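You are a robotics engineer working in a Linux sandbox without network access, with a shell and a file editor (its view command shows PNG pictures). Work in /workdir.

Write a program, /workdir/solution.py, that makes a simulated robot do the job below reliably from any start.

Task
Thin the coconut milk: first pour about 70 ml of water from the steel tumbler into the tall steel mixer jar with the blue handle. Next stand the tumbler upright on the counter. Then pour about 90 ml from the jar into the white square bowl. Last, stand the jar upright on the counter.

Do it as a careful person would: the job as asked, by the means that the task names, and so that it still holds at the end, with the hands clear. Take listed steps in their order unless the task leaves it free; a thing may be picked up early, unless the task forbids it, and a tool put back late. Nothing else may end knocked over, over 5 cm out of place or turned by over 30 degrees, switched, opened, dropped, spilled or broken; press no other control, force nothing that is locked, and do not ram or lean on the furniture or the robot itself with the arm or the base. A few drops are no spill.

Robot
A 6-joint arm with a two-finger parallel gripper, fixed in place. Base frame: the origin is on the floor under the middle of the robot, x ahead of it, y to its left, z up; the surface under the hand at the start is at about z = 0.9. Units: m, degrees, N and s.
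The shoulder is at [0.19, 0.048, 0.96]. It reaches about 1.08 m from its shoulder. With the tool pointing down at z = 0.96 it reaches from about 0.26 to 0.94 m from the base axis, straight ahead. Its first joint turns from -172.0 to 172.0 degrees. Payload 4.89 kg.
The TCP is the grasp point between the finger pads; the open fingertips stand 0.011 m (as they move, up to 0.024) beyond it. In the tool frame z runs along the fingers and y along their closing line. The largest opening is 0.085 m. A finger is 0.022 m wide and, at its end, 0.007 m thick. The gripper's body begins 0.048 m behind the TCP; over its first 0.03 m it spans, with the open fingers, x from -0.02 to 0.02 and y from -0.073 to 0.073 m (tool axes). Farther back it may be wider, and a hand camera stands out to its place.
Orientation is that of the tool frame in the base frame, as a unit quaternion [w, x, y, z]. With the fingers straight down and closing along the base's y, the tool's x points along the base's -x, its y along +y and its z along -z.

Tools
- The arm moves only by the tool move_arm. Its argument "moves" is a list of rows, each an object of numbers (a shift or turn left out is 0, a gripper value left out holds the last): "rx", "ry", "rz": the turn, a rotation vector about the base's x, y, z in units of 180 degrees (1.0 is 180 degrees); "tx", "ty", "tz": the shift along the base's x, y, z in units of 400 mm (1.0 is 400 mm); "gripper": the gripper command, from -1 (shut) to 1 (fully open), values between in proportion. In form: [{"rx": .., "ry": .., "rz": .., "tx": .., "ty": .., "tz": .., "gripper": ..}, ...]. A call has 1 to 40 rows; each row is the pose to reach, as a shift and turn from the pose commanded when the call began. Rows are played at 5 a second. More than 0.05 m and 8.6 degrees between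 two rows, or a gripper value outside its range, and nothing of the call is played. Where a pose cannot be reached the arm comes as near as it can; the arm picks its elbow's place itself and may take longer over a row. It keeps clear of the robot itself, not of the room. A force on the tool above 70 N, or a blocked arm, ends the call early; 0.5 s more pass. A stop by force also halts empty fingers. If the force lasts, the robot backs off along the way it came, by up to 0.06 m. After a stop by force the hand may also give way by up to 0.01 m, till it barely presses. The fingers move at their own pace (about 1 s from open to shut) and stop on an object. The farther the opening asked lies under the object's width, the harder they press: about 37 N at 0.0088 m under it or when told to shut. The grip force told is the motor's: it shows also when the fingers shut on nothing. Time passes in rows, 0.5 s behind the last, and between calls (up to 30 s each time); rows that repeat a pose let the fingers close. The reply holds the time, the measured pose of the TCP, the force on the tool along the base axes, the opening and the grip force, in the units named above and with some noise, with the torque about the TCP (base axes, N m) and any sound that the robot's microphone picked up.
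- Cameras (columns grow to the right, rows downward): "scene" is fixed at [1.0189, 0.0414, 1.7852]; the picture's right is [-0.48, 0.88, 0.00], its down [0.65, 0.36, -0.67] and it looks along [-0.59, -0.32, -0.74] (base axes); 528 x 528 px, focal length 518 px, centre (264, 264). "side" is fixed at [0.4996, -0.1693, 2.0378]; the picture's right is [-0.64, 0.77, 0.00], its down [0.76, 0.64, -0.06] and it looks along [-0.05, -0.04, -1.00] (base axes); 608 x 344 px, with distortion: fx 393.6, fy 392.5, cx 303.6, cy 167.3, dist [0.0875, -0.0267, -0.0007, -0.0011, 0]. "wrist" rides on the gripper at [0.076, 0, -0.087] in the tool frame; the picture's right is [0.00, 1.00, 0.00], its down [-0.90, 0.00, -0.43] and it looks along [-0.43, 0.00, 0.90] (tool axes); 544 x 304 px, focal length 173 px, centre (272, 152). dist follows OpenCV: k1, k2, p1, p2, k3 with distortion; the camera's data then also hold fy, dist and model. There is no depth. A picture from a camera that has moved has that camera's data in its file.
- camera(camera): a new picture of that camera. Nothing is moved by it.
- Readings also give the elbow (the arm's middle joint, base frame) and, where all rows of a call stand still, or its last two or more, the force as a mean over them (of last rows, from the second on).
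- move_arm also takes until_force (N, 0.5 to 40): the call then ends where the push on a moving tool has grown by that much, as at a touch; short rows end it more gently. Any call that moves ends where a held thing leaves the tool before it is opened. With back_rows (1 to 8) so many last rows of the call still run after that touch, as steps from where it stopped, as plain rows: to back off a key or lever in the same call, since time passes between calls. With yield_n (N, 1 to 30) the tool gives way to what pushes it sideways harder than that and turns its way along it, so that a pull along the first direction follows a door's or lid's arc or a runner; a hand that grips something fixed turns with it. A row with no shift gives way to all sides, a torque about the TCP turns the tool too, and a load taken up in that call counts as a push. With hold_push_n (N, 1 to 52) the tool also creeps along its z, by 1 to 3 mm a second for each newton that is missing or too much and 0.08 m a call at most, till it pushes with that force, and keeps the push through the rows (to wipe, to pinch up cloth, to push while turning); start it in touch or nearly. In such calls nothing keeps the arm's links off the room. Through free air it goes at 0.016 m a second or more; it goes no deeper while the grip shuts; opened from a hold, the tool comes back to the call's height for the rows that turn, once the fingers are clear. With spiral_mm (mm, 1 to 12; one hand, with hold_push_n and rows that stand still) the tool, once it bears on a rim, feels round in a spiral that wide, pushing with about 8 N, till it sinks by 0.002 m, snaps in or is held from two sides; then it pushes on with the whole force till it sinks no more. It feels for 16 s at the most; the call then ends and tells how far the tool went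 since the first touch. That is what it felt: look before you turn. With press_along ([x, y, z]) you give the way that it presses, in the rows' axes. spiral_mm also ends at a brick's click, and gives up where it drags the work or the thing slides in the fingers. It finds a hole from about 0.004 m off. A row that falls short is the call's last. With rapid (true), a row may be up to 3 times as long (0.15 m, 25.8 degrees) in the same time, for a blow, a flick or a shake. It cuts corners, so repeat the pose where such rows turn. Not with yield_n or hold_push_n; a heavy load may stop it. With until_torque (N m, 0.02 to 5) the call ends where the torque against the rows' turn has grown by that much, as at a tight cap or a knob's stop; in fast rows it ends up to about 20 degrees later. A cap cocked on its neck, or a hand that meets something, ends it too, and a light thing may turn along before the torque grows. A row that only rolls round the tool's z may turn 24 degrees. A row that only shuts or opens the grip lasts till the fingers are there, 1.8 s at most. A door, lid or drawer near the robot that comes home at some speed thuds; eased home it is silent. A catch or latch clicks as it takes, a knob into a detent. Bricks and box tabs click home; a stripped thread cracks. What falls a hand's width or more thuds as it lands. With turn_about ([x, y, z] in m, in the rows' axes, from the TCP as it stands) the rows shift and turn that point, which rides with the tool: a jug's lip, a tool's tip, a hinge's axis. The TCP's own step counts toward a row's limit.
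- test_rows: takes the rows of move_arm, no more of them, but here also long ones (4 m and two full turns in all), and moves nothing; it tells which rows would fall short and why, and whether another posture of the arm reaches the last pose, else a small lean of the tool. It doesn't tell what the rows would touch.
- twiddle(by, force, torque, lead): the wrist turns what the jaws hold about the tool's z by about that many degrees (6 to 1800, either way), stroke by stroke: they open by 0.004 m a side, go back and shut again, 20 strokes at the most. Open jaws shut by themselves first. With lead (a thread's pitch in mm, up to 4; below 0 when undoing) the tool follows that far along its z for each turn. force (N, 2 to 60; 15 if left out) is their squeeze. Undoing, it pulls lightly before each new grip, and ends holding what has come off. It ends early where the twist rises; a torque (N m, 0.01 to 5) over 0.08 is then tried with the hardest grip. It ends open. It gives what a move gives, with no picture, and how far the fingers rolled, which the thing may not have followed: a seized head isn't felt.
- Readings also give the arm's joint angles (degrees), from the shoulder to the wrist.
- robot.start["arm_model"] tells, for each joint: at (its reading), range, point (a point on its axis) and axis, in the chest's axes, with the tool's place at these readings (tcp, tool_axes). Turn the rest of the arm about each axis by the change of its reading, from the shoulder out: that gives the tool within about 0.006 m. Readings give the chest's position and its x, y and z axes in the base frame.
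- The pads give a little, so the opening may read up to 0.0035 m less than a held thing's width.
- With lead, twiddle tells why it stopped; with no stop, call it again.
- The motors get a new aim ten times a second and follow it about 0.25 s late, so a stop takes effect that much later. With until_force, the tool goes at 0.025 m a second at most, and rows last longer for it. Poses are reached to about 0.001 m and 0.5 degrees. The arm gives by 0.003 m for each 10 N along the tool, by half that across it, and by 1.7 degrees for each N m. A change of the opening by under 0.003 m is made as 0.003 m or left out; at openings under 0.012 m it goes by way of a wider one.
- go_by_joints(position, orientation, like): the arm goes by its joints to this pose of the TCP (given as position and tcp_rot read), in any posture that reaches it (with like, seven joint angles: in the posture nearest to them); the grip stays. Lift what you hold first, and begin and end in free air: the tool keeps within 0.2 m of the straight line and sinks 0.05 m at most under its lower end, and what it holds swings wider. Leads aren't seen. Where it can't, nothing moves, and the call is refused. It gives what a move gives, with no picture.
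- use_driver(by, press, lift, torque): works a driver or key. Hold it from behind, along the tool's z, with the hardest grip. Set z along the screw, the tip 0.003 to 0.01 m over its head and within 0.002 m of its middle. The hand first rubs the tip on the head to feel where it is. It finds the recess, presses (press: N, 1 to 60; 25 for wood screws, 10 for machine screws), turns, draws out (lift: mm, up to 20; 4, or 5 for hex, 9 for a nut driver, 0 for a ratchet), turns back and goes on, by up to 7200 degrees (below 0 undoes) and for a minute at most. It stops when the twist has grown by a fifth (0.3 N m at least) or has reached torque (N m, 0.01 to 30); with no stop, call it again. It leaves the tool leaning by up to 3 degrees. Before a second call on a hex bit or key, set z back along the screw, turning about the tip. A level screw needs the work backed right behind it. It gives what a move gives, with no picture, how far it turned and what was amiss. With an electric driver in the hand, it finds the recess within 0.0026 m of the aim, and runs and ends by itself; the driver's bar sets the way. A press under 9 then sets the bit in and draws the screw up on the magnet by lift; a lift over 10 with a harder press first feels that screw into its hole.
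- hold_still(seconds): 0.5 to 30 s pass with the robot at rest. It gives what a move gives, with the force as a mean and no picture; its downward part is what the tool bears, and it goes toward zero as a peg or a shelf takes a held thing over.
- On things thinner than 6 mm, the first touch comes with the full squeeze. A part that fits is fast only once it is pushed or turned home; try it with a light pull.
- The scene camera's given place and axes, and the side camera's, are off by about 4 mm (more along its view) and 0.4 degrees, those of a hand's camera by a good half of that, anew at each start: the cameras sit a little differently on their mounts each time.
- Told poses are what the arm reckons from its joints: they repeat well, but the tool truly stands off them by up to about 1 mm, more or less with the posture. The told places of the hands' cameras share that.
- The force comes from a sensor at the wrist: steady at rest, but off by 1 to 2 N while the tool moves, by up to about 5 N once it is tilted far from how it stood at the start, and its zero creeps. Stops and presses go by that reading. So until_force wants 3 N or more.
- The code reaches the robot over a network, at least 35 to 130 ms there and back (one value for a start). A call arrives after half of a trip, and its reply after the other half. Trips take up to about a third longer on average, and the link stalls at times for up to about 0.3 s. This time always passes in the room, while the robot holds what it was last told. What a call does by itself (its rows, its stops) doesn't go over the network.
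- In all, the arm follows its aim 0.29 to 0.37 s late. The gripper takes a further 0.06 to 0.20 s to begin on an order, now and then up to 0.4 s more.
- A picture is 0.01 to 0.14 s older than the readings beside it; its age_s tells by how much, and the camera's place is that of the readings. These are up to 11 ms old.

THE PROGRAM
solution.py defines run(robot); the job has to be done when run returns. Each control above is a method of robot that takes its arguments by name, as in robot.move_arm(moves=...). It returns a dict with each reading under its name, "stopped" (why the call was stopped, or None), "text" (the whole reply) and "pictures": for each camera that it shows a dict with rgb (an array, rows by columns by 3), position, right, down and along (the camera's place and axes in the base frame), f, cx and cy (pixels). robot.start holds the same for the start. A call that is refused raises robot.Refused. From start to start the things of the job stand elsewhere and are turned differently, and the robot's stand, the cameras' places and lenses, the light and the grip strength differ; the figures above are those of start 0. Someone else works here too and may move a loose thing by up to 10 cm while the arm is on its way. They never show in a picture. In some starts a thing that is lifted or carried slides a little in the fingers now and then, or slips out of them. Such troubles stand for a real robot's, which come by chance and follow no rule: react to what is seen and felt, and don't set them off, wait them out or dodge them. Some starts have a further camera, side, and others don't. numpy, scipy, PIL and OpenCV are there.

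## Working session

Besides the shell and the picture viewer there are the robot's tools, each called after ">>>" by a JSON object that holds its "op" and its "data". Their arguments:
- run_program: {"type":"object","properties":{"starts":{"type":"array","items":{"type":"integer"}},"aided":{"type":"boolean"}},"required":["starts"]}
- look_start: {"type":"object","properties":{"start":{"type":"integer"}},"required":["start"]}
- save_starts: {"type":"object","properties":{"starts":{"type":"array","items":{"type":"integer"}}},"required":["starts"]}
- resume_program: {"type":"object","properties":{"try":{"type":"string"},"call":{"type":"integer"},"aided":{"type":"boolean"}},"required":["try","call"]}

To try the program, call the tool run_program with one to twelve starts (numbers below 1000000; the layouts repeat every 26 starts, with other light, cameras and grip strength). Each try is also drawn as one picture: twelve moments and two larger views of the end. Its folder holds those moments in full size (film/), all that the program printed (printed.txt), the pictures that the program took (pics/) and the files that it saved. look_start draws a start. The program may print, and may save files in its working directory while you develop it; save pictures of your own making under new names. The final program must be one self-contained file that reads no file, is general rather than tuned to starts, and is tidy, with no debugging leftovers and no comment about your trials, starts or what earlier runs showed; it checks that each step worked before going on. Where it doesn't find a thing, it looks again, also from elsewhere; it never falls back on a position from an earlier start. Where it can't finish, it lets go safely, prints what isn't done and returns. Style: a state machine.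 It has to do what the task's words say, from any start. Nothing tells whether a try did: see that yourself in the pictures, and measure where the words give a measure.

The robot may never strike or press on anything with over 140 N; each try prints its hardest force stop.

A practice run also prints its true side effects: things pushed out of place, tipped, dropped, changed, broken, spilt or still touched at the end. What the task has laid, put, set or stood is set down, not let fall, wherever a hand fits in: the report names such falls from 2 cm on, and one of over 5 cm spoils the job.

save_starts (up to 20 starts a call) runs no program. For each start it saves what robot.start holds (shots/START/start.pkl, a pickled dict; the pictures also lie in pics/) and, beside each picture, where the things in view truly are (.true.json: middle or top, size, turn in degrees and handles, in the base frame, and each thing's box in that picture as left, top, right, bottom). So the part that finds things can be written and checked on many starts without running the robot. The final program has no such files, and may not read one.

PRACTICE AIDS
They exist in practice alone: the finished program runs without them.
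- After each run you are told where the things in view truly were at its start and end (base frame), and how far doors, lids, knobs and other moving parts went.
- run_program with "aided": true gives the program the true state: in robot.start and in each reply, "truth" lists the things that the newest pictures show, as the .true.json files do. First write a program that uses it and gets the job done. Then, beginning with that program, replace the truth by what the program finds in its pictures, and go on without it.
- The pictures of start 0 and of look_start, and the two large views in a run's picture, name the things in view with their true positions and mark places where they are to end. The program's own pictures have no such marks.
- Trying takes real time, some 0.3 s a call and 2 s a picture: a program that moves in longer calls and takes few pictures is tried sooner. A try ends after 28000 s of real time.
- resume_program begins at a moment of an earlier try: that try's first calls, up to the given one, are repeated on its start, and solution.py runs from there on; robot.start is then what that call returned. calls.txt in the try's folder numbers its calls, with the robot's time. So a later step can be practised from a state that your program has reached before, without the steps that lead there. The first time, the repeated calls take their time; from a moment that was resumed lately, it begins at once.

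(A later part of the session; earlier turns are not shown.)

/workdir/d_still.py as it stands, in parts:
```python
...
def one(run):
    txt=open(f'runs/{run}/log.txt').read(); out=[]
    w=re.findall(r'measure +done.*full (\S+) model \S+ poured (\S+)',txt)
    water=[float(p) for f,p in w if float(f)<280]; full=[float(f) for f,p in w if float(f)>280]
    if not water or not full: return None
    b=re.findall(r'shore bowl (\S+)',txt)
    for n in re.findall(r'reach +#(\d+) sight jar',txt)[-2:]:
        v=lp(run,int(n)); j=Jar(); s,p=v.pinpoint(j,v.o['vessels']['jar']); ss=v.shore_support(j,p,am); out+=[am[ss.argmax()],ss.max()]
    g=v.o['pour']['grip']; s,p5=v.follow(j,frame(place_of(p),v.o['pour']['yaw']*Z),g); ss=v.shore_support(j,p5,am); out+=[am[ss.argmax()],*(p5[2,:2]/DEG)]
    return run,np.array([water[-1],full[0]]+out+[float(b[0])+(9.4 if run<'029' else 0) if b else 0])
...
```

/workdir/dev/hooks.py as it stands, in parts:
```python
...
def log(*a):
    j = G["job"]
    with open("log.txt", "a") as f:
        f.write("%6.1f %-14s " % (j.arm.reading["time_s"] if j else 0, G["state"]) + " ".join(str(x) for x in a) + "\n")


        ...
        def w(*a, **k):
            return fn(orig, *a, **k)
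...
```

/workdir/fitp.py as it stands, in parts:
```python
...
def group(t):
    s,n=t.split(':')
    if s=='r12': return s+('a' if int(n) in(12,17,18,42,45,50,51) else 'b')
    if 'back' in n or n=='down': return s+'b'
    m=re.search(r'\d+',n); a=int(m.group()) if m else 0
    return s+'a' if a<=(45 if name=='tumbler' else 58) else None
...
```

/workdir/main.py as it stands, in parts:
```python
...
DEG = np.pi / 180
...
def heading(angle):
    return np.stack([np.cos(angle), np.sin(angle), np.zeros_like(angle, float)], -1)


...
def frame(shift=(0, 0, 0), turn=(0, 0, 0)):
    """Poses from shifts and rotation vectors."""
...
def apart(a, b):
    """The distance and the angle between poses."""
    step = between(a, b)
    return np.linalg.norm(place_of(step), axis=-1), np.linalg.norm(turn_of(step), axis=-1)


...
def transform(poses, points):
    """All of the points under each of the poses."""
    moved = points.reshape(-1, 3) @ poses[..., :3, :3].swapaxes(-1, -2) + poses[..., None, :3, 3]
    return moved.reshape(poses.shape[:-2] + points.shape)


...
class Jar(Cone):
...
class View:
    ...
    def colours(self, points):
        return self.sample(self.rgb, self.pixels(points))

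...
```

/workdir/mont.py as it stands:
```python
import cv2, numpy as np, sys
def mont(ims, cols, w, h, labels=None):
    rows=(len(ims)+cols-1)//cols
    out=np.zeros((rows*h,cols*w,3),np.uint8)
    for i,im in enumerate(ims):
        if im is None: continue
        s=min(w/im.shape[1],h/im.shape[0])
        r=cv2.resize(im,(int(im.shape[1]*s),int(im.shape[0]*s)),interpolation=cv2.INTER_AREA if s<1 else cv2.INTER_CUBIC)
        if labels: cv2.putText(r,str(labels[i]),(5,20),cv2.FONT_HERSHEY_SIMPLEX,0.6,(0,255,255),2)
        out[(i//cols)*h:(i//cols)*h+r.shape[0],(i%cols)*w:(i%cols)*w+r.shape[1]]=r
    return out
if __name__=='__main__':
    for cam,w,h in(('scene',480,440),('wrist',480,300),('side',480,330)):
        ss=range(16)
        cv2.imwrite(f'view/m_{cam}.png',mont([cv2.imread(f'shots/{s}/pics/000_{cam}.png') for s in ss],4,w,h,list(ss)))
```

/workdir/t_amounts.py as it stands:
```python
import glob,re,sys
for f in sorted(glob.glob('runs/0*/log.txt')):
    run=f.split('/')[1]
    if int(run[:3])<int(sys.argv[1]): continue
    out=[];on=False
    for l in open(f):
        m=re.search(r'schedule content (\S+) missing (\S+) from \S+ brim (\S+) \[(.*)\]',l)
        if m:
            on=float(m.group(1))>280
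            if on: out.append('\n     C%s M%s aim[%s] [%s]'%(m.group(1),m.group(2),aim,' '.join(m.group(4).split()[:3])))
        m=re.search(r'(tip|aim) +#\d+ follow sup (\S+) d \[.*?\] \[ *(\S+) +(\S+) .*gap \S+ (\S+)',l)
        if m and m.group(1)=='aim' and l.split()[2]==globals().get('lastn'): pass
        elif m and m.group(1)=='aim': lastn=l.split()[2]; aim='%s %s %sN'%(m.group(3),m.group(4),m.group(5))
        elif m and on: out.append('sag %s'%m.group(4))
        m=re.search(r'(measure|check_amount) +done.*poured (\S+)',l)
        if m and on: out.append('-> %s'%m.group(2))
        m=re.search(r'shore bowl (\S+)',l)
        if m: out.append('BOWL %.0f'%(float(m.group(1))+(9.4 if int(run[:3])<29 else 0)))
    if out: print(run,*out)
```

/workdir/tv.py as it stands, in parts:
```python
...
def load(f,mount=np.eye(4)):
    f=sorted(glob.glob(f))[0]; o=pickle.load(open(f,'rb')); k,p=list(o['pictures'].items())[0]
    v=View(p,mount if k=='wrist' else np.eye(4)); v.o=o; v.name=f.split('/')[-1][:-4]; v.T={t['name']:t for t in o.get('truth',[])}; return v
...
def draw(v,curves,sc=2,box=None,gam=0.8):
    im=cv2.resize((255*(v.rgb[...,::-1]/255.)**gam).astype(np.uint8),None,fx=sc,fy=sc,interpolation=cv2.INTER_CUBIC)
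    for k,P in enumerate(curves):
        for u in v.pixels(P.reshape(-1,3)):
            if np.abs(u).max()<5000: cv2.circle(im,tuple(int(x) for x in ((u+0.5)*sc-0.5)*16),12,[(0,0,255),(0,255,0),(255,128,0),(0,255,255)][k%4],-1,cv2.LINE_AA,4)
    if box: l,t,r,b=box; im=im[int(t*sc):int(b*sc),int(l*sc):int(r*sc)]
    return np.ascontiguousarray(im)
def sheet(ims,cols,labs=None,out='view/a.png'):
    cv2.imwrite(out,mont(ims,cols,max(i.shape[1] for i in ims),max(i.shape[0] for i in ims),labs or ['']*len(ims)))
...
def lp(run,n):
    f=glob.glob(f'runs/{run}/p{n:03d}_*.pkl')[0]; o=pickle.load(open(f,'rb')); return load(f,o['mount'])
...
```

```bash
cd /workdir; python3 t_amounts.py 32; sed -n 1,60p runs/032_start78/log.txt | cut -c1-220
```

```text
032_start33 
     C511.5 M90.0 aim[-0.21 -1.8 37.8N] [61.12 62.6 63.19] sag 0.1 sag 0.52 sag 0.14 -> 56.5 
     C455.0 M33.5 aim[0.11 -1.67 37.9N] [62.63 63.51 63.86] sag 0.08 sag 0.27 sag 0.02 -> 72.5 
     C439.0 M17.5 aim[-0.43 -1.55 37.6N] [63. 63.55 63.77] sag 0.18 sag 0.22 sag 0.51 -> 84.5 BOWL 88
032_start54 
     C507.0 M90.0 aim[2.43 -1.74 38.5N] [61.26 62.75 63.34] sag 0.1 sag 0.19 sag -0.01 -> 71.5 
     C435.5 M18.5 aim[0.09 -0.65 37.5N] [63.12 63.7 63.93] sag -1.27 sag -0.16 sag -0.1 -> 104.0 BOWL 104
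032_start61 
     C511.0 M90.0 aim[-2.22 -1.94 28.4N] [61.13 62.61 63.2] sag 0.5 sag 0.23 sag -0.03 -> 44.5 
     C466.5 M45.5 aim[-0.84 -0.87 28.8N] [62.37 63.48 63.92] sag 0.12 sag -0.57 sag 0.27 -> 91.0 BOWL 89
032_start63 
     C515.0 M90.0 aim[0.31 -1.93 34.0N] [61.01 62.48 63.07] sag -0.09 sag 0.09 sag 0.11 -> 85.5 BOWL 80
032_start78 
     C503.0 M90.0 aim[2.94 -4.68 16.8N] [61.39 62.88 63.47] sag -0.66 sag -1.02 sag -1.39 -> 62.5 
     C440.5 M27.5 aim[0.67 -2.23 16.7N] [63.05 63.82 64.13] sag -1.11 sag -1.79 sag -1.81 -> 84.5 BOWL 90
032_start79 
     C506.5 M90.0 aim[1.08 -1.58 42.6N] [61.28 62.76 63.36] sag -0.18 sag 0.38 sag -0.15 -> 71.0 
     C435.5 M19.0 aim[1.37 -1.81 40.6N] [63.13 63.72 63.96] sag -0.12 sag 0.13 sag 0.04 -> 99.0 BOWL 103
032_start82 
     C511.0 M90.0 aim[0.33 -1.98 30.1N] [61.13 62.61 63.2] sag -0.01 sag 0.07 sag 0.03 -> 68.5 
     C442.5 M21.5 aim[0.01 -1.73 29.9N] [62.92 63.56 63.82] sag 0.3 sag 0.22 sag 0.02 -> 91.0 BOWL 92
032_start84 
     C507.0 M90.0 aim[-2.37 -1.33 20.2N] [61.26 62.75 63.34] sag -0.2 sag -0.35 sag -0.77 -> 62.0 
     C445.0 M28.0 aim[0.08 -1.75 20.1N] [62.91 63.68 63.99] sag 0.38 sag -0.6 sag -0.62 BOWL 112
032_start86 
     C510.0 M90.0 aim[-1.09 -1.82 30.8N] [61.17 62.65 63.24] sag 0.08 sag 0.03 sag 0.32 -> 58.0 
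     C452.0 M32.0 aim[-0.29 -1.58 30.9N] [62.72 63.57 63.91] sag -0.22 sag 0.07 sag -0.03 -> 76.5 
     C433.5 M13.5 aim[-0.11 -1.8 30.6N] [63.13 63.6 63.79] sag 0.42 sag 0.31 sag 0.33 -> 82.5 BOWL 86
032_start88 
     C505.0 M90.0 aim[0.46 -4.74 19.8N] [61.33 62.81 63.41] sag -0.71 sag -0.86 sag -0.43 -> 90.0 BOWL 82
032_start91 
     C512.0 M90.0 aim[0.29 -2.01 29.9N] [61.1 62.58 63.17] sag 0.18 sag 0. sag 0.38 -> 68.5 
     C443.5 M21.5 aim[0.51 -1.77 30.3N] [62.89 63.53 63.78] sag 0.11 sag 0.07 sag 0.33 -> 84.5 BOWL 86
032_start93 
     C510.0 M90.0 aim[1.48 -1.8 26.5N] [61.17 62.65 63.24] sag 0.02 sag 0.17 sag 0.17 -> 55.5 
     C454.5 M34.5 aim[-0.22 -0.78 26.3N] [62.66 63.56 63.92] sag -0.06 sag 0.07 sag 0.04 -> 87.5 BOWL 90
   0.0 survey         search tumbler [(2.29, [0.481, -0.562]), (2.29, [0.481, -0.562]), (2.28, [0.482, -0.562]), (0.54, [0.665, -0.171])]
   0.0 survey         search jar [(1.7, [0.451, -0.238]), (1.7, [0.451, -0.238]), (1.69, [0.451, -0.238]), (0.22, [0.858, -0.312])]
   0.0 survey         search bowl [(1.42, [0.738, -0.141]), (1.42, [0.738, -0.141]), (1.42, [0.738, -0.141]), (0.82, [0.745, -0.136])]
   0.0 survey         done cpu 5.5 
   8.2 inspect        #1 sight jar moved 6.0 sup 0.79 [ 0.4555 -0.2346  1.115 ] mount [-0.0048 -1.5991  6.7657] [0. 0. 0.]
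  11.5 inspect        #2 sight jar moved 1.1 sup 0.78 [ 0.4544 -0.2345  1.115 ] mount [ 0.3081 -2.6301  6.5754] [0. 0. 0.]
  13.8 inspect        search jar [(2.01, [0.457, -0.235]), (2.0, [0.45, -0.239]), (1.96, [0.45, -0.239]), (0.32, [0.635, -0.155])]
  17.6 inspect        #6 sight jar moved 2.8 sup 0.77 [ 0.4545 -0.2345  1.115 ] mount [ 0.2908 -2.6815  6.599 ] [0. 0. 0.]
  19.4 inspect        #7 sight jar moved 5.9 sup 0.75 [ 0.4541 -0.2346  1.115 ] mount [ 0.2902 -2.6721  6.5598] [0. 0. 0.]
  22.6 inspect        search jar [(1.39, [0.451, -0.239]), (1.38, [0.451, -0.239]), (0.37, [0.425, -0.262]), (0.25, [0.926, -0.308])]
  27.1 inspect        #11 sight jar moved 5.3 sup 0.79 [ 0.4542 -0.2345  1.115 ] mount [ 0.2886 -2.6869  6.6215] [0. 0. 0.]
  29.1 inspect        #12 sight jar moved 5.2 sup 0.78 [ 0.4543 -0.2345  1.115 ] mount [ 0.2871 -2.6993  6.6726] [0. 0. 0.]
  33.1 inspect        search jar [(1.32, [0.45, -0.239]), (1.31, [0.45, -0.239]), (0.24, [0.862, -0.31]), (0.24, [0.861, -0.311])]
  38.0 inspect        #16 sight jar moved 6.0 sup 0.75 [ 0.4544 -0.2348  1.115 ] mount [ 0.2871 -2.6989  6.6713] [0. 0. 0.]
  40.0 inspect        #17 sight jar moved 6.1 sup 0.74 [ 0.4544 -0.2348  1.115 ] mount [ 0.2871 -2.698   6.6679] [0. 0. 0.]
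  46.2 inspect        search jar [(1.33, [0.45, -0.239]), (1.32, [0.45, -0.239]), (0.28, [0.858, -0.312]), (0.28, [0.858, -0.313])]
  53.0 inspect        #21 sight jar moved 6.1 sup 0.75 [ 0.4543 -0.2348  1.115 ] mount [ 0.285  -2.7219  6.6656] [0. 0. 0.]
  54.8 inspect        #22 sight jar moved 6.1 sup 0.78 [ 0.4544 -0.2348  1.115 ] mount [ 0.2848 -2.7205  6.66  ] [0. 0. 0.]
  54.8 inspect        TROUBLE the jar is nowhere seen standing upright
  54.8 recover        done cpu 0.0 
  57.5 inspect        search jar [(1.97, [0.45, -0.239]), (1.97, [0.45, -0.239]), (1.95, [0.45, -0.239]), (0.26, [0.639, -0.153])]
  61.8 inspect        #26 sight jar moved 5.8 sup 0.79 [ 0.4544 -0.2347  1.115 ] mount [ 0.3074 -2.7192  6.6806] [0. 0. 0.]
  63.8 inspect        #27 sight jar moved 5.9 sup 0.81 [ 0.4544 -0.2346  1.115 ] mount [ 0.3072 -2.7236  6.7057] [0. 0. 0.]
  67.3 inspect        search jar [(1.56, [0.45, -0.239]), (1.56, [0.45, -0.239]), (0.2, [0.373, -0.223]), (0.19, [0.859, -0.313])]
  72.4 inspect        #31 sight jar moved 6.0 sup 0.79 [ 0.4547 -0.2347  1.115 ] mount [ 0.3064 -2.727   6.7247] [0. 0. 0.]
  74.4 inspect        #32 sight jar moved 5.9 sup 0.79 [ 0.4546 -0.2347  1.115 ] mount [ 0.3057 -2.73    6.7404] [0. 0. 0.]
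  78.3 inspect        #33 sight tumbler moved 7.2 sup 0.97 [ 0.4864 -0.5565  1.005 ] mount [ 0.2939 -2.6506  6.4466] [0. 0. 0.]
  78.3 inspect        done cpu 7.3 
  78.3 plan           done cpu 0.7 az -21 yaw -33
  93.9 reach          #34 sight tumbler moved 3.4 sup 0.66 [ 0.4898 -0.5567  1.005 ] mount [-0.8642 -2.4557  6.3026] [0. 0. 0.]
  96.6 reach          #35 sight tumbler moved 0.5 sup 0.69 [ 0.4901 -0.5572  1.005 ] mount [-0.7304 -3.1037  6.062 ] [0. 0. 0.]
  99.2 reach          #36 sight tumbler moved 1.0 sup 0.84 [ 0.4911 -0.5574  1.005 ] mount [-0.6314 -3.5805  5.8849] [0. 0. 0.]
  99.2 reach          done cpu 2.1 
 102.0 grasp          done cpu 0.0 
 105.6 lift           #37 follow sup 0.87 d [ 4.2  2.3 -3. ] [-1.48  1.04 -5.27] tilt 1.81 gap 0.0684 19.5 F [1.9, 1.0, -6.9]
 105.6 lift           #37 follow sup 0.87 d [ 4.2  2.3 -3. ] [-1.48  1.04 -5.27] tilt 1.81 gap 0.0684 19.5 F [1.9, 1.0, -6.9]
 105.6 lift           done cpu 1.6 
 111.7 carry          #38 follow sup 0.84 d [-0.1 -0.5  0.2] [-0.05  0.31  0.  ] tilt 0.31 gap 0.0684 19.8 F [1.9, 0.2, -6.8]
 111.7 carry          #38 follow sup 0.81 d [ 4.1  1.9 -2.9] [-1.53  1.34 -5.33] tilt 0.31 gap 0.0684 19.8 F [1.9, 0.2, -6.8]
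 111.7 carry          search jar [(1.42, [0.452, -0.238]), (1.42, [0.452, -0.238]), (1.4, [0.452, -0.239]), (1.4, [0.451, -0.238])]
 111.7 carry          done cpu 2.4 
 119.9 measure        #41 follow sup 0.85 d [-0.  -0.1  0. ] [-0.05 -0.15  0.  ] tilt 21.85 gap 0.0684 19.6 F [2.6, 1.1, -5.7]
 119.9 measure        #41 follow sup 0.82 d [ 4.1  1.8 -2.9] [-1.46  1.28 -0.  ] tilt 21.86 gap 0.0684 19.6 F [2.6, 1.1, -5.7]
 119.9 measure        #42 follow sup 0.84 d [-0.  0.  0.] [0.02 0.   0.  ] tilt 21.85 gap 0.0684 19.6 F [2.6, 1.1, -5.7]
 119.9 measure        #42 follow sup 0.82 d [ 4.1  1.8 -2.9] [-1.43  1.26 -0.  ] tilt 21.84 gap 0.0684 19.6 F [2.6, 1.1, -5.7]
 119.9 measure        #43 follow sup 0.85 d [0. 0. 0.] [-0.02  0.   -0.  ] tilt 21.85 gap 0.0684 19.6 F [2.6, 1.1, -5.7]
 119.9 measure        #43 follow sup 0.83 d [ 4.   1.8 -2.9] [-1.46  1.28 -0.  ] tilt 21.86 gap 0.0684 19.6 F [2.6, 1.1, -5.7]
 119.9 measure        #41 shore tumbler 203.0 ml sup 0.95
 119.9 measure        #42 shore tumbler 203.0 ml sup 0.94
 119.9 measure        #43 shore tumbler 203.0 ml sup 0.94
 119.9 measure        done cpu 4.2 full 203.0 model 203.0 poured 0.0
 126.7 aim            #44 follow sup 0.91 d [-1.6  0.4  0. ] [-0.02 -2.05  0.  ] tilt 37.45 gap 0.068 19.2 F [1.2, 0.3, -4.6]
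 126.7 aim            #44 follow sup 0.88 d [ 2.5  2.4 -2.8] [-1.67 -0.72 -0.  ] tilt 37.49 gap 0.068 19.2 F [1.2, 0.3, -4.6]
 126.7 aim            #44 misses free 0.45 sup 1.05 [-0.001  0.003  0.   ]
 129.1 aim            done cpu 1.2 
 129.1 tip            schedule content 203.0 missing 70.0 from 39.5 brim 46.5 [48.18 56.57 63.28 47.48]
 131.3 tip            SLOW call: 7 rows, 39 s
 131.3 tip            #45 follow sup 0.92 d [-0.7 -0.1 -0.3] [-0.3  -2.63 -0.14] tilt 45.55 gap 0.068 18.4 F [0.3, 0.2, -2.9]
 131.3 tip            done cpu 0.6 full 203.0 model 0.0 poured 0.0
 135.1 measure        SLOW call: 12 rows, 51 s
```

```bash
cd /workdir && for s in 78 79 91; do echo == $s; grep -E " (aim|tip) " runs/032_start$s/log.txt | grep -v SLOW | head -18 | cut -c1-200; done; grep -n "TROUBLE" -B12 -A12 runs/032_start84/log.txt | cut -c1-220; tail -32 runs/032_start84/calls.txt | cut -c1-200
```

```text
== 78
 126.7 aim            #44 follow sup 0.91 d [-1.6  0.4  0. ] [-0.02 -2.05  0.  ] tilt 37.45 gap 0.068 19.2 F [1.2, 0.3, -4.6]
 126.7 aim            #44 follow sup 0.88 d [ 2.5  2.4 -2.8] [-1.67 -0.72 -0.  ] tilt 37.49 gap 0.068 19.2 F [1.2, 0.3, -4.6]
 126.7 aim            #44 misses free 0.45 sup 1.05 [-0.001  0.003  0.   ]
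 129.1 aim            done cpu 1.2 
 129.1 tip            schedule content 203.0 missing 70.0 from 39.5 brim 46.5 [48.18 56.57 63.28 47.48]
 131.3 tip            #45 follow sup 0.92 d [-0.7 -0.1 -0.3] [-0.3  -2.63 -0.14] tilt 45.55 gap 0.068 18.4 F [0.3, 0.2, -2.9]
 131.3 tip            done cpu 0.6 full 203.0 model 0.0 poured 0.0
 145.6 aim            #49 follow sup 0.93 d [ 0.   0.6 -0.3] [ 0.12 -0.7  -0.  ] tilt 38.67 gap 0.068 19.2 F [0.4, 0.9, -3.7]
 145.6 aim            #49 follow sup 0.92 d [ 1.6  3.  -3.2] [-2.4  -3.7   0.01] tilt 38.63 gap 0.068 19.2 F [0.4, 0.9, -3.7]
 145.6 aim            #49 misses free 0.50 sup 0.98 [-0.002  0.002  0.   ]
 148.1 aim            done cpu 1.4 
 148.1 tip            schedule content 203.5 missing 73.5 from 39.4 brim 46.4 [48.07 56.52 63.29 47.93]
 150.2 tip            #50 follow sup 0.93 d [ 0.5  0.3 -0.4] [-0.09 -0.4  -0.  ] tilt 47.67 gap 0.0676 18.1 F [0.5, -0.1, -3.2]
 153.0 tip            #51 follow sup 0.89 d [ 0.7 -0.  -0. ] [ 0.1  -0.61 -0.  ] tilt 56.13 gap 0.0676 17.7 F [-0.2, 0.4, -2.1]
 157.9 tip            done cpu 1.2 full 203.0 model 130.0 poured -3.5
 232.3 aim            #67 follow sup 0.59 d [-1.9 -1.7  4.4] [ 2.94 -4.68  0.  ] tilt 49.03 gap 0.0028 16.8 F [-2.0, -0.4, -10.2]
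 232.3 aim            #67 follow sup 0.58 d [-0.6 -4.2 -7.7] [ 3.7  -0.94  0.28] tilt 49.09 gap 0.0028 16.8 F [-2.0, -0.4, -10.2]
 232.3 aim            #67 misses free 0.11 sup 0.87 [-0.003 -0.002  0.   ]
== 79
  99.3 aim            #21 follow sup 0.82 d [0.6 0.5 1.4] [ 0.2  -0.09  0.01] tilt 46.95 gap 0.0671 43.1 F [-1.1, 0.4, -1.9]
  99.3 aim            #21 follow sup 0.82 d [ 2.9  0.6 -0.1] [ 0.3 -0.1 -0. ] tilt 46.79 gap 0.0671 43.1 F [-1.1, 0.4, -1.9]
  99.3 aim            #21 misses free 0.50 sup 1.04 [ 0.001 -0.001  0.   ]
 101.8 aim            done cpu 1.4 
 101.8 tip            schedule content 167.0 missing 70.0 from 47.0 brim 54.0 [55.52 62.89 68.79 52.92]
 103.9 tip            #22 follow sup 0.81 d [-1.7 -0.4  1. ] [ 0.1  -4.14  0.02] tilt 51.38 gap 0.0669 42.4 F [0.1, 0.3, -2.1]
 103.9 tip            done cpu 0.6 full 167.0 model 0.0 poured 0.0
 117.2 aim            #26 follow sup 0.88 d [ 0.7 -0.2  1.2] [ 0.34 -0.27  0.  ] tilt 46.77 gap 0.0669 42.3 F [-0.6, 0.4, -1.8]
 117.2 aim            #26 follow sup 0.86 d [1.3 0.2 1.3] [ 0.38 -3.92  0.  ] tilt 46.74 gap 0.0669 42.3 F [-0.6, 0.4, -1.8]
 117.2 aim            #26 misses free 0.52 sup 1.03 [ 0.001 -0.001  0.   ]
 119.5 aim            done cpu 1.2 
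 119.5 tip            schedule content 167.0 missing 73.0 from 47.0 brim 54.0 [55.52 62.89 68.78 53.39]
 121.6 tip            #27 follow sup 0.81 d [ 0.3 -0.2  0.3] [ 0.16  0.04 -0.  ] tilt 55.56 gap 0.0669 42.6 F [-0.1, 0.6, -2.1]
 124.6 tip            #28 follow sup 0.79 d [ 0.5 -0.1  0.1] [ 0.2  -0.28  0.  ] tilt 62.58 gap 0.0669 42.5 F [-0.5, 0.7, -2.4]
 129.3 tip            done cpu 1.6 full 167.0 model 94.0 poured -3.0
 203.4 aim            #44 follow sup 0.61 d [ 0.6 -1.4 -0.1] [ 1.08 -1.58  0.  ] tilt 51.96 gap 0.0048 42.6 F [1.6, 0.8, -13.4]
 203.4 aim            #44 follow sup 0.58 d [ 1.5 -1.7 -3.1] [ 1.27 -0.56  0.  ] tilt 51.96 gap 0.0048 42.6 F [1.6, 0.8, -13.4]
 203.4 aim            #44 misses free 0.08 sup 0.84 [ 0.    -0.002  0.   ]
== 91
  63.2 aim            #13 follow sup 0.86 d [ 0.6  0.9 -0.2] [ 0.11 -0.18 -0.  ] tilt 41.98 gap 0.0677 31.4 F [-0.2, -0.6, -3.2]
  63.2 aim            #13 follow sup 0.85 d [ 1.4  0.7 -1. ] [-0.23 -0.34  0.  ] tilt 41.98 gap 0.0677 31.4 F [-0.2, -0.6, -3.2]
  63.2 aim            #13 misses free 0.48 sup 1.00 [0.004 0.    0.   ]
  66.3 aim            done cpu 1.9 
  66.3 tip            schedule content 191.5 missing 70.0 from 42.2 brim 49.2 [50.74 58.65 64.98 49.2 ]
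  68.5 tip            #14 follow sup 0.83 d [-0.8 -0.1  0.6] [-0.23 -0.45 -0.  ] tilt 50.29 gap 0.0677 30.7 F [0.0, -0.3, -2.5]
  71.7 tip            #15 follow sup 0.83 d [-2.7  0.2  0.2] [-0.9  -3.84 -0.  ] tilt 55.06 gap 0.0677 31.3 F [0.3, -0.2, -2.8]
  71.7 tip            done cpu 1.7 full 191.5 model 0.0 poured 0.0
  89.2 aim            #19 follow sup 0.86 d [-0.  -0.6 -0.4] [ 0.31 -1.02 -0.08] tilt 43.95 gap 0.0677 29.9 F [0.1, -0.7, -3.1]
  89.2 aim            #19 follow sup 0.86 d [-1.1  0.7 -1.1] [-1.2  -4.09 -0.  ] tilt 43.85 gap 0.0677 29.9 F [0.1, -0.7, -3.1]
  89.2 aim            #19 misses free 0.51 sup 0.98 [0.003 0.    0.   ]
  91.9 aim            done cpu 1.2 
  91.9 tip            schedule content 178.0 missing 59.5 from 45.0 brim 52.0 [53.24 59.63 64.73 49.65]
  94.1 tip            #20 follow sup 0.84 d [ 0.1 -0.3  0.4] [0.18 0.13 0.08] tilt 53.38 gap 0.0677 30.5 F [-0.1, -0.1, -2.4]
  97.0 tip            #21 follow sup 0.87 d [ 0.5 -0.1  0.4] [0.27 0.14 0.07] tilt 59.70 gap 0.0677 30.0 F [0.1, 0.0, -1.7]
 102.0 tip            done cpu 1.3 full 191.5 model 118.5 poured 10.5
 188.8 aim            #40 follow sup 0.61 d [-0.3  0.8  3.2] [ 0.29 -2.01  0.  ] tilt 51.36 gap 0.0047 29.9 F [-0.4, 0.4, -8.6]
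 188.8 aim            #40 follow sup 0.62 d [ 0.1 -1.1 -1.2] [ 0.6  -0.44 -0.  ] tilt 51.36 gap 0.0047 29.9 F [-0.4, 0.4, -8.6]
126- 203.1 aim            done cpu 1.5 
127- 203.1 tip            schedule content 445.0 missing 28.0 from 55.5 brim 62.5 [62.91 63.68 63.99 64.07 56.46]
128- 205.4 tip            SLOW call: 7 rows, 75 s
129- 205.4 tip            #42 follow sup 0.43 d [ 0.4 -0.8 -0.5] [-0.02  0.38  0.  ] tilt 63.28 gap 0.0039 19.9 F [1.1, -1.5, -11.2]
130- 208.6 tip            SLOW call: 7 rows, 79 s
131- 208.6 tip            #43 follow sup 0.42 d [ 2.5 -0.4 -2.2] [-0.51 -0.6  -0.  ] tilt 62.87 gap 0.0039 20.1 F [0.9, -1.5, -11.7]
132- 212.4 tip            SLOW call: 7 rows, 154 s
133- 212.4 tip            #44 follow sup 0.42 d [ 2.9  1.  -2.5] [-0.39 -0.62  0.  ] tilt 63.61 gap 0.0039 20.3 F [0.7, -2.0, -11.4]
134- 215.3 tip            SLOW call: 7 rows, 115 s
135- 217.4 tip            SLOW call: 7 rows, 61 s
136- 217.4 tip            done cpu 2.5 full 507.0 model 417.0 poured 62.0
137- 221.1 measure        SLOW call: 13 rows, 47 s
138: 223.6 measure        TROUBLE the arm fell short of its goal
139- 223.6 recover        done cpu 0.0 
140- 233.2 bring_back     done cpu 0.0 
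141- 233.2 set_down       #45 follow sup 0.46 d [ 0.7 -3.5 -4.1] [0.04 2.   0.  ] tilt 2.00 gap 0.0048 21.0 F [-0.3, -0.9, -11.0]
142- 233.2 set_down       #45 follow sup 0.45 d [-0.2  2.5 -5.8] [-4.19  1.23 -0.14] tilt 1.97 gap 0.0048 21.0 F [-0.3, -0.9, -11.0]
143- 238.1 set_down       done cpu 1.2 landed dz -2.8 F [0.8, -0.8, -7.2]
144- 241.6 release        done cpu 0.0 
145- 241.6 check_standing #46 sight jar moved 1.5 sup 0.44 [ 0.6142 -0.4326  1.115 ] mount [-1.1936  2.5904  7.1423] [0. 0. 0.]
146- 241.6 check_standing done cpu 0.4 
147- 246.0 check_bowl     #47 sight bowl moved 0.7 sup 0.50 [ 0.8408 -0.0845  0.958 ] mount [-1.2443  2.6267  7.0496] [0. 0. 0.]
148- 246.0 check_bowl     #47 shore bowl 112.5 ml sup 0.83
149- 246.0 check_bowl     done cpu 0.5 full 544.9 model 417.0 poured 99.9
150- 246.0 review         done cpu 0.0 
87 183.1 s move_arm
88 186.4 s move_arm
89 189.1 s hold_still
90 189.2 s camera
91 191.0 s camera
92 192.6 s camera
93 197.3 s move_arm
94 200.5 s move_arm
95 200.6 s camera
96 203.1 s move_arm
97 205.4 s move_arm
98 205.6 s camera
99 208.6 s move_arm
100 208.7 s camera
101 212.4 s move_arm
102 212.5 s camera
103 215.3 s move_arm
104 217.4 s move_arm
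105 221.1 s move_arm
106 223.6 s move_arm
107 233.2 s move_arm
108 233.4 s camera
109 235.9 s move_arm
110 238.1 s move_arm
111 239.9 s move_arm
112 241.6 s move_arm
113 241.7 s camera
114 242.3 s test_rows
115 246.0 s move_arm
116 246.1 s camera
117 246.7 s test_rows
118 252.7 s move_arm
```

```bash
cd /workdir && cat > _a.py <<'E'
from tv import *
for n in (22,23,24,25,27,28,31,34,38,40,41,44,45,46):
    try: v=lp('032_start84',n)
    except Exception as e: continue
    r=v.o['reading']; print(v.name, r['time_s'], r['joint angles'], r['position'], np.round(apart(v.o['tool'],frame(r['position'],Rotation.from_quat(np.roll(r['tcp_rot'],-1)).as_rotvec())),4))
print(r['text'])
ims=[draw(lp('032_start78',n),[],sc=1.5,gam=1) for n in (1,2,6,32)]
sheet(ims,2)
E
python3 _a.py; grep -E "plan|REPLY" runs/032_start84/log.txt; sed -n 60,88p runs/032_start84/calls.txt; cat dev/resume.py
```

```text
p022_reach_wrist 114.7 [-45.1, 18.2, 0.0, 65.8, 87.8, 92.6, 126.8] [0.5978, -0.3652, 1.1701] [0.0008 0.0048]
p023_reach_wrist 117.0 [-44.8, 19.0, 0.0, 76.4, 99.1, 92.6, 127.0] [0.6036, -0.3669, 1.0902] [0.0009 0.0025]
p024_lift_wrist 123.2 [-44.8, 19.0, 0.0, 67.6, 90.0, 92.7, 127.1] [0.6038, -0.3668, 1.1506] [0.0009 0.0015]
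p025_carry_wrist 133.9 [-35.7, 52.3, 0.0, 10.4, 59.9, 84.9, -19.5] [0.7789, -0.3242, 1.1535] [0.0033 0.0042]
p027_carry_side 133.9 [-35.7, 52.3, 0.0, 10.4, 59.9, 84.9, -19.5] [0.7789, -0.3242, 1.1535] [0.0033 0.0042]
p028_measure_wrist 139.0 [-35.8, 53.5, 0.0, 7.8, 58.1, 84.5, -19.7] [0.7783, -0.3243, 1.1548] [0.0031 0.0046]
p031_measure_wrist 148.1 [-35.8, 53.5, 0.0, 7.8, 58.1, 84.5, -19.7] [0.7783, -0.3243, 1.1548] [0.0031 0.0052]
p034_aim_wrist 161.7 [-10.7, 45.6, 0.0, 37.1, 76.2, 137.4, 8.2] [0.812, -0.1872, 1.1326] [0.0012 0.0057]
p038_measure_wrist 189.1 [-35.2, 56.7, 0.0, 1.2, 54.7, 86.8, -18.9] [0.7773, -0.3256, 1.1545] [0.0019 0.0112]
p040_measure_wrist 189.1 [-35.2, 56.7, 0.0, 1.2, 54.7, 86.8, -18.9] [0.7773, -0.3256, 1.1545] [0.0019 0.0112]
p041_aim_wrist 200.5 [-10.2, 50.8, 0.0, 27.3, 64.9, 138.4, 14.1] [0.8136, -0.1829, 1.1308] [0.0009 0.0074]
p044_tip_wrist 212.4 [-7.3, 55.1, 0.0, 24.4, 56.8, 147.5, 24.1] [0.8208, -0.1688, 1.116] [0.0005 0.005 ]
p045_set_down_wrist 233.2 [-46.9, 16.4, 0.0, 71.4, 93.6, 88.3, 125.1] [0.5974, -0.3674, 1.1525] [0.0024 0.0084]
p046_check_standing_wrist 241.6 [-46.0, 14.6, 0.0, 71.6, 93.8, 89.9, 126.3] [0.5938, -0.3598, 1.1709] [0.0006 0.    ]
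time_s: 241.6
position: [0.5938, -0.3598, 1.1709]
tcp_rot: [0.05, 0.996, 0.067, 0.044]
contact_force: [-0.2, -0.6, -0.2]
moment: [0.07, -0.05, 0.0]
finger_gap: 0.0428
finger_force: 0.0
joint angles: [-46.0, 14.6, 0.0, 71.6, 93.8, 89.9, 126.3]
elbow: [0.1389, -0.0722, 1.3709]
joints allow a turn about the tool's z of: [50.0, -300.0]
chest position: [-0.0001, 0.0001, 0.9599]
chest axes: [[1.0, 0.0, 0.0], [0.0, 1.0, 0.0], [0.0, 0.0, 1.0]]
  13.8 plan           done cpu 0.6 az -9 yaw -20
 108.5 plan           done cpu 0.1 az 434 yaw 278
60 119.7 s move_arm
61 123.2 s move_arm
62 123.3 s camera
63 133.9 s move_arm
64 134.0 s camera
65 135.5 s camera
66 135.8 s camera
67 139.0 s hold_still
68 139.1 s camera
69 141.2 s camera
70 142.8 s camera
71 148.1 s hold_still
72 148.2 s camera
73 150.3 s camera
74 152.0 s camera
75 158.3 s move_arm
76 161.7 s move_arm
77 161.8 s camera
78 165.6 s move_arm
79 167.8 s move_arm
80 167.9 s camera
81 170.9 s move_arm
82 171.1 s camera
83 174.5 s move_arm
84 174.7 s camera
85 177.5 s move_arm
86 179.6 s move_arm
87 183.1 s move_arm
88 186.4 s move_arm


def restore(robot, start, pkl):
    o = pickle.load(open(pkl, "rb"))
    first = pickle.load(open("/workdir/shots/%d/start.pkl" % start, "rb"))
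    robot.start = dict(robot.hold_still(seconds=0.5), pictures=first["pictures"])
    j = G["job"] = Job(robot)
    j.resting_pose = frame(first["position"], Rotation.from_quat(np.roll(first["tcp_rot"], -1)).as_rotvec())
    j.arm.pose, j.eyes.mount = o["tool"], o["mount"]
    j.eyes.equations += [(a, a @ place_of(o["mount"])) for a in (X, Y, Z)]
    for v in j.vessels:
        v.pose, v.inspected = o["vessels"][v.name], True
    if o["pour"]["source"] == "jar":
        j.pours.pop(0)
    for k, v in o["pour"].items():
        if k not in ("source", "target"):
            setattr(j.pour, k, v)
    return j
```

View /workdir/view/a.png

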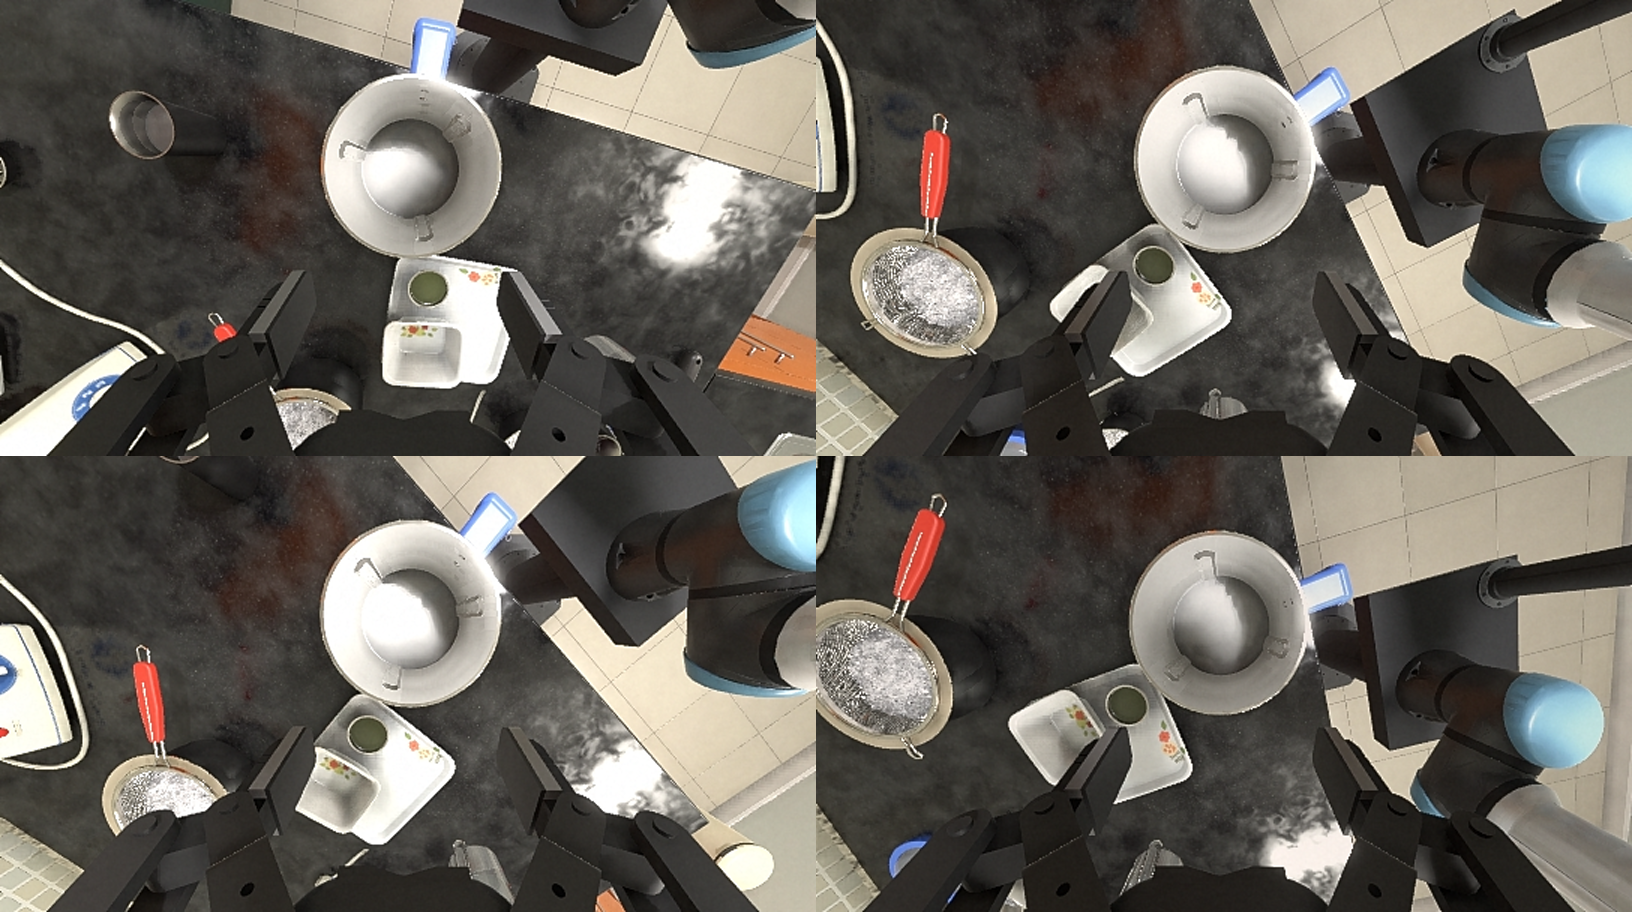

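```bash
cd /workdir && cat t_plan.py; cat > _a.py <<'E'
from tv import *
from f_data import rounds
import re
# polar unwrap of the jar's inner wall, relative to the handle
rows=[];labs=[]
for f in sorted(glob.glob('runs/03[12]*/p0*_reach_wrist.pkl'))[:0]: pass
for run in sorted(glob.glob('runs/03[12]_*'))[::3]:
    run=run[5:]
    ns=[int(m.group(1)) for m in re.finditer(r'inspect +#(\d+) sight jar',open(f'runs/{run}/log.txt').read())]
    v=lp(run,ns[-1]); w=lp(run,ns[-1]+1); v=load(f'runs/{run}/p{ns[-1]:03d}_*',w.o['mount']); P=w.o['vessels']['jar']
    a=np.arange(0,360,.25)*DEG; z=-np.linspace(0,0.13,110)[:,None,None]
    pts=(Jar.bore+Jar.taper*z)*heading(a)+z*Z
    im=v.colours(transform(P,pts))[...,::-1].astype(np.uint8).copy()
    for d in range(0,360,30): cv2.putText(im,str(d),(d*4,105),0,.4,(0,0,255)); im[90:,d*4]=(0,0,255)
    rows.append(im); labs.append(run)
sheet(rows,1,labs)
E
python3 _a.py
```

```text
from mock import *
rng=np.random.default_rng(int(sys.argv[1])); N=int(sys.argv[2]); m=float(sys.argv[3])
st=pickle.load(open('shots/0/start.pkl','rb')); bad=[]; S=[]
for i in range(N):
    while True:
        B=np.array([rng.choice([.741,.791,.841]),rng.choice([-.083,-.133,-.183])])
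        T=B+rng.uniform((-0.40-m,-0.63-m),(-0.15+m,-0.38+m)); J=B+rng.uniform((-0.345-m,-0.36-m),(-0.22+m,-0.01+m))
        if np.linalg.norm(T-J)>0.19 and np.linalg.norm(J-B)>0.25: break
    yaw=rng.uniform(-180,180)
    world=dict(tumbler=Tumbler().standing(T,0.),jar=Jar().standing(J,yaw*DEG),bowl=Bowl().standing(B,-79*DEG))
    r=Robot(st,world); patch(r); r.job=j=M.Job(r)
    for v in j.vessels: v.pose=world[v.name]
    for p in list(j.pours):
        j.pours=[p]
        try: j.plan(); S.append(j.arm.strain(p.course(),j.obstacles(but=p.source),p.source.opening))
        except Trouble as e: bad.append((T,J,B,yaw)); print(i,p.source.name,T.round(2),J.round(2),B,round(yaw))
print(len(bad),np.percentile(S,[50,90,97,100]).round(1)); pickle.dump(bad,open('bad%s.pkl'%sys.argv[1],'wb'))
```

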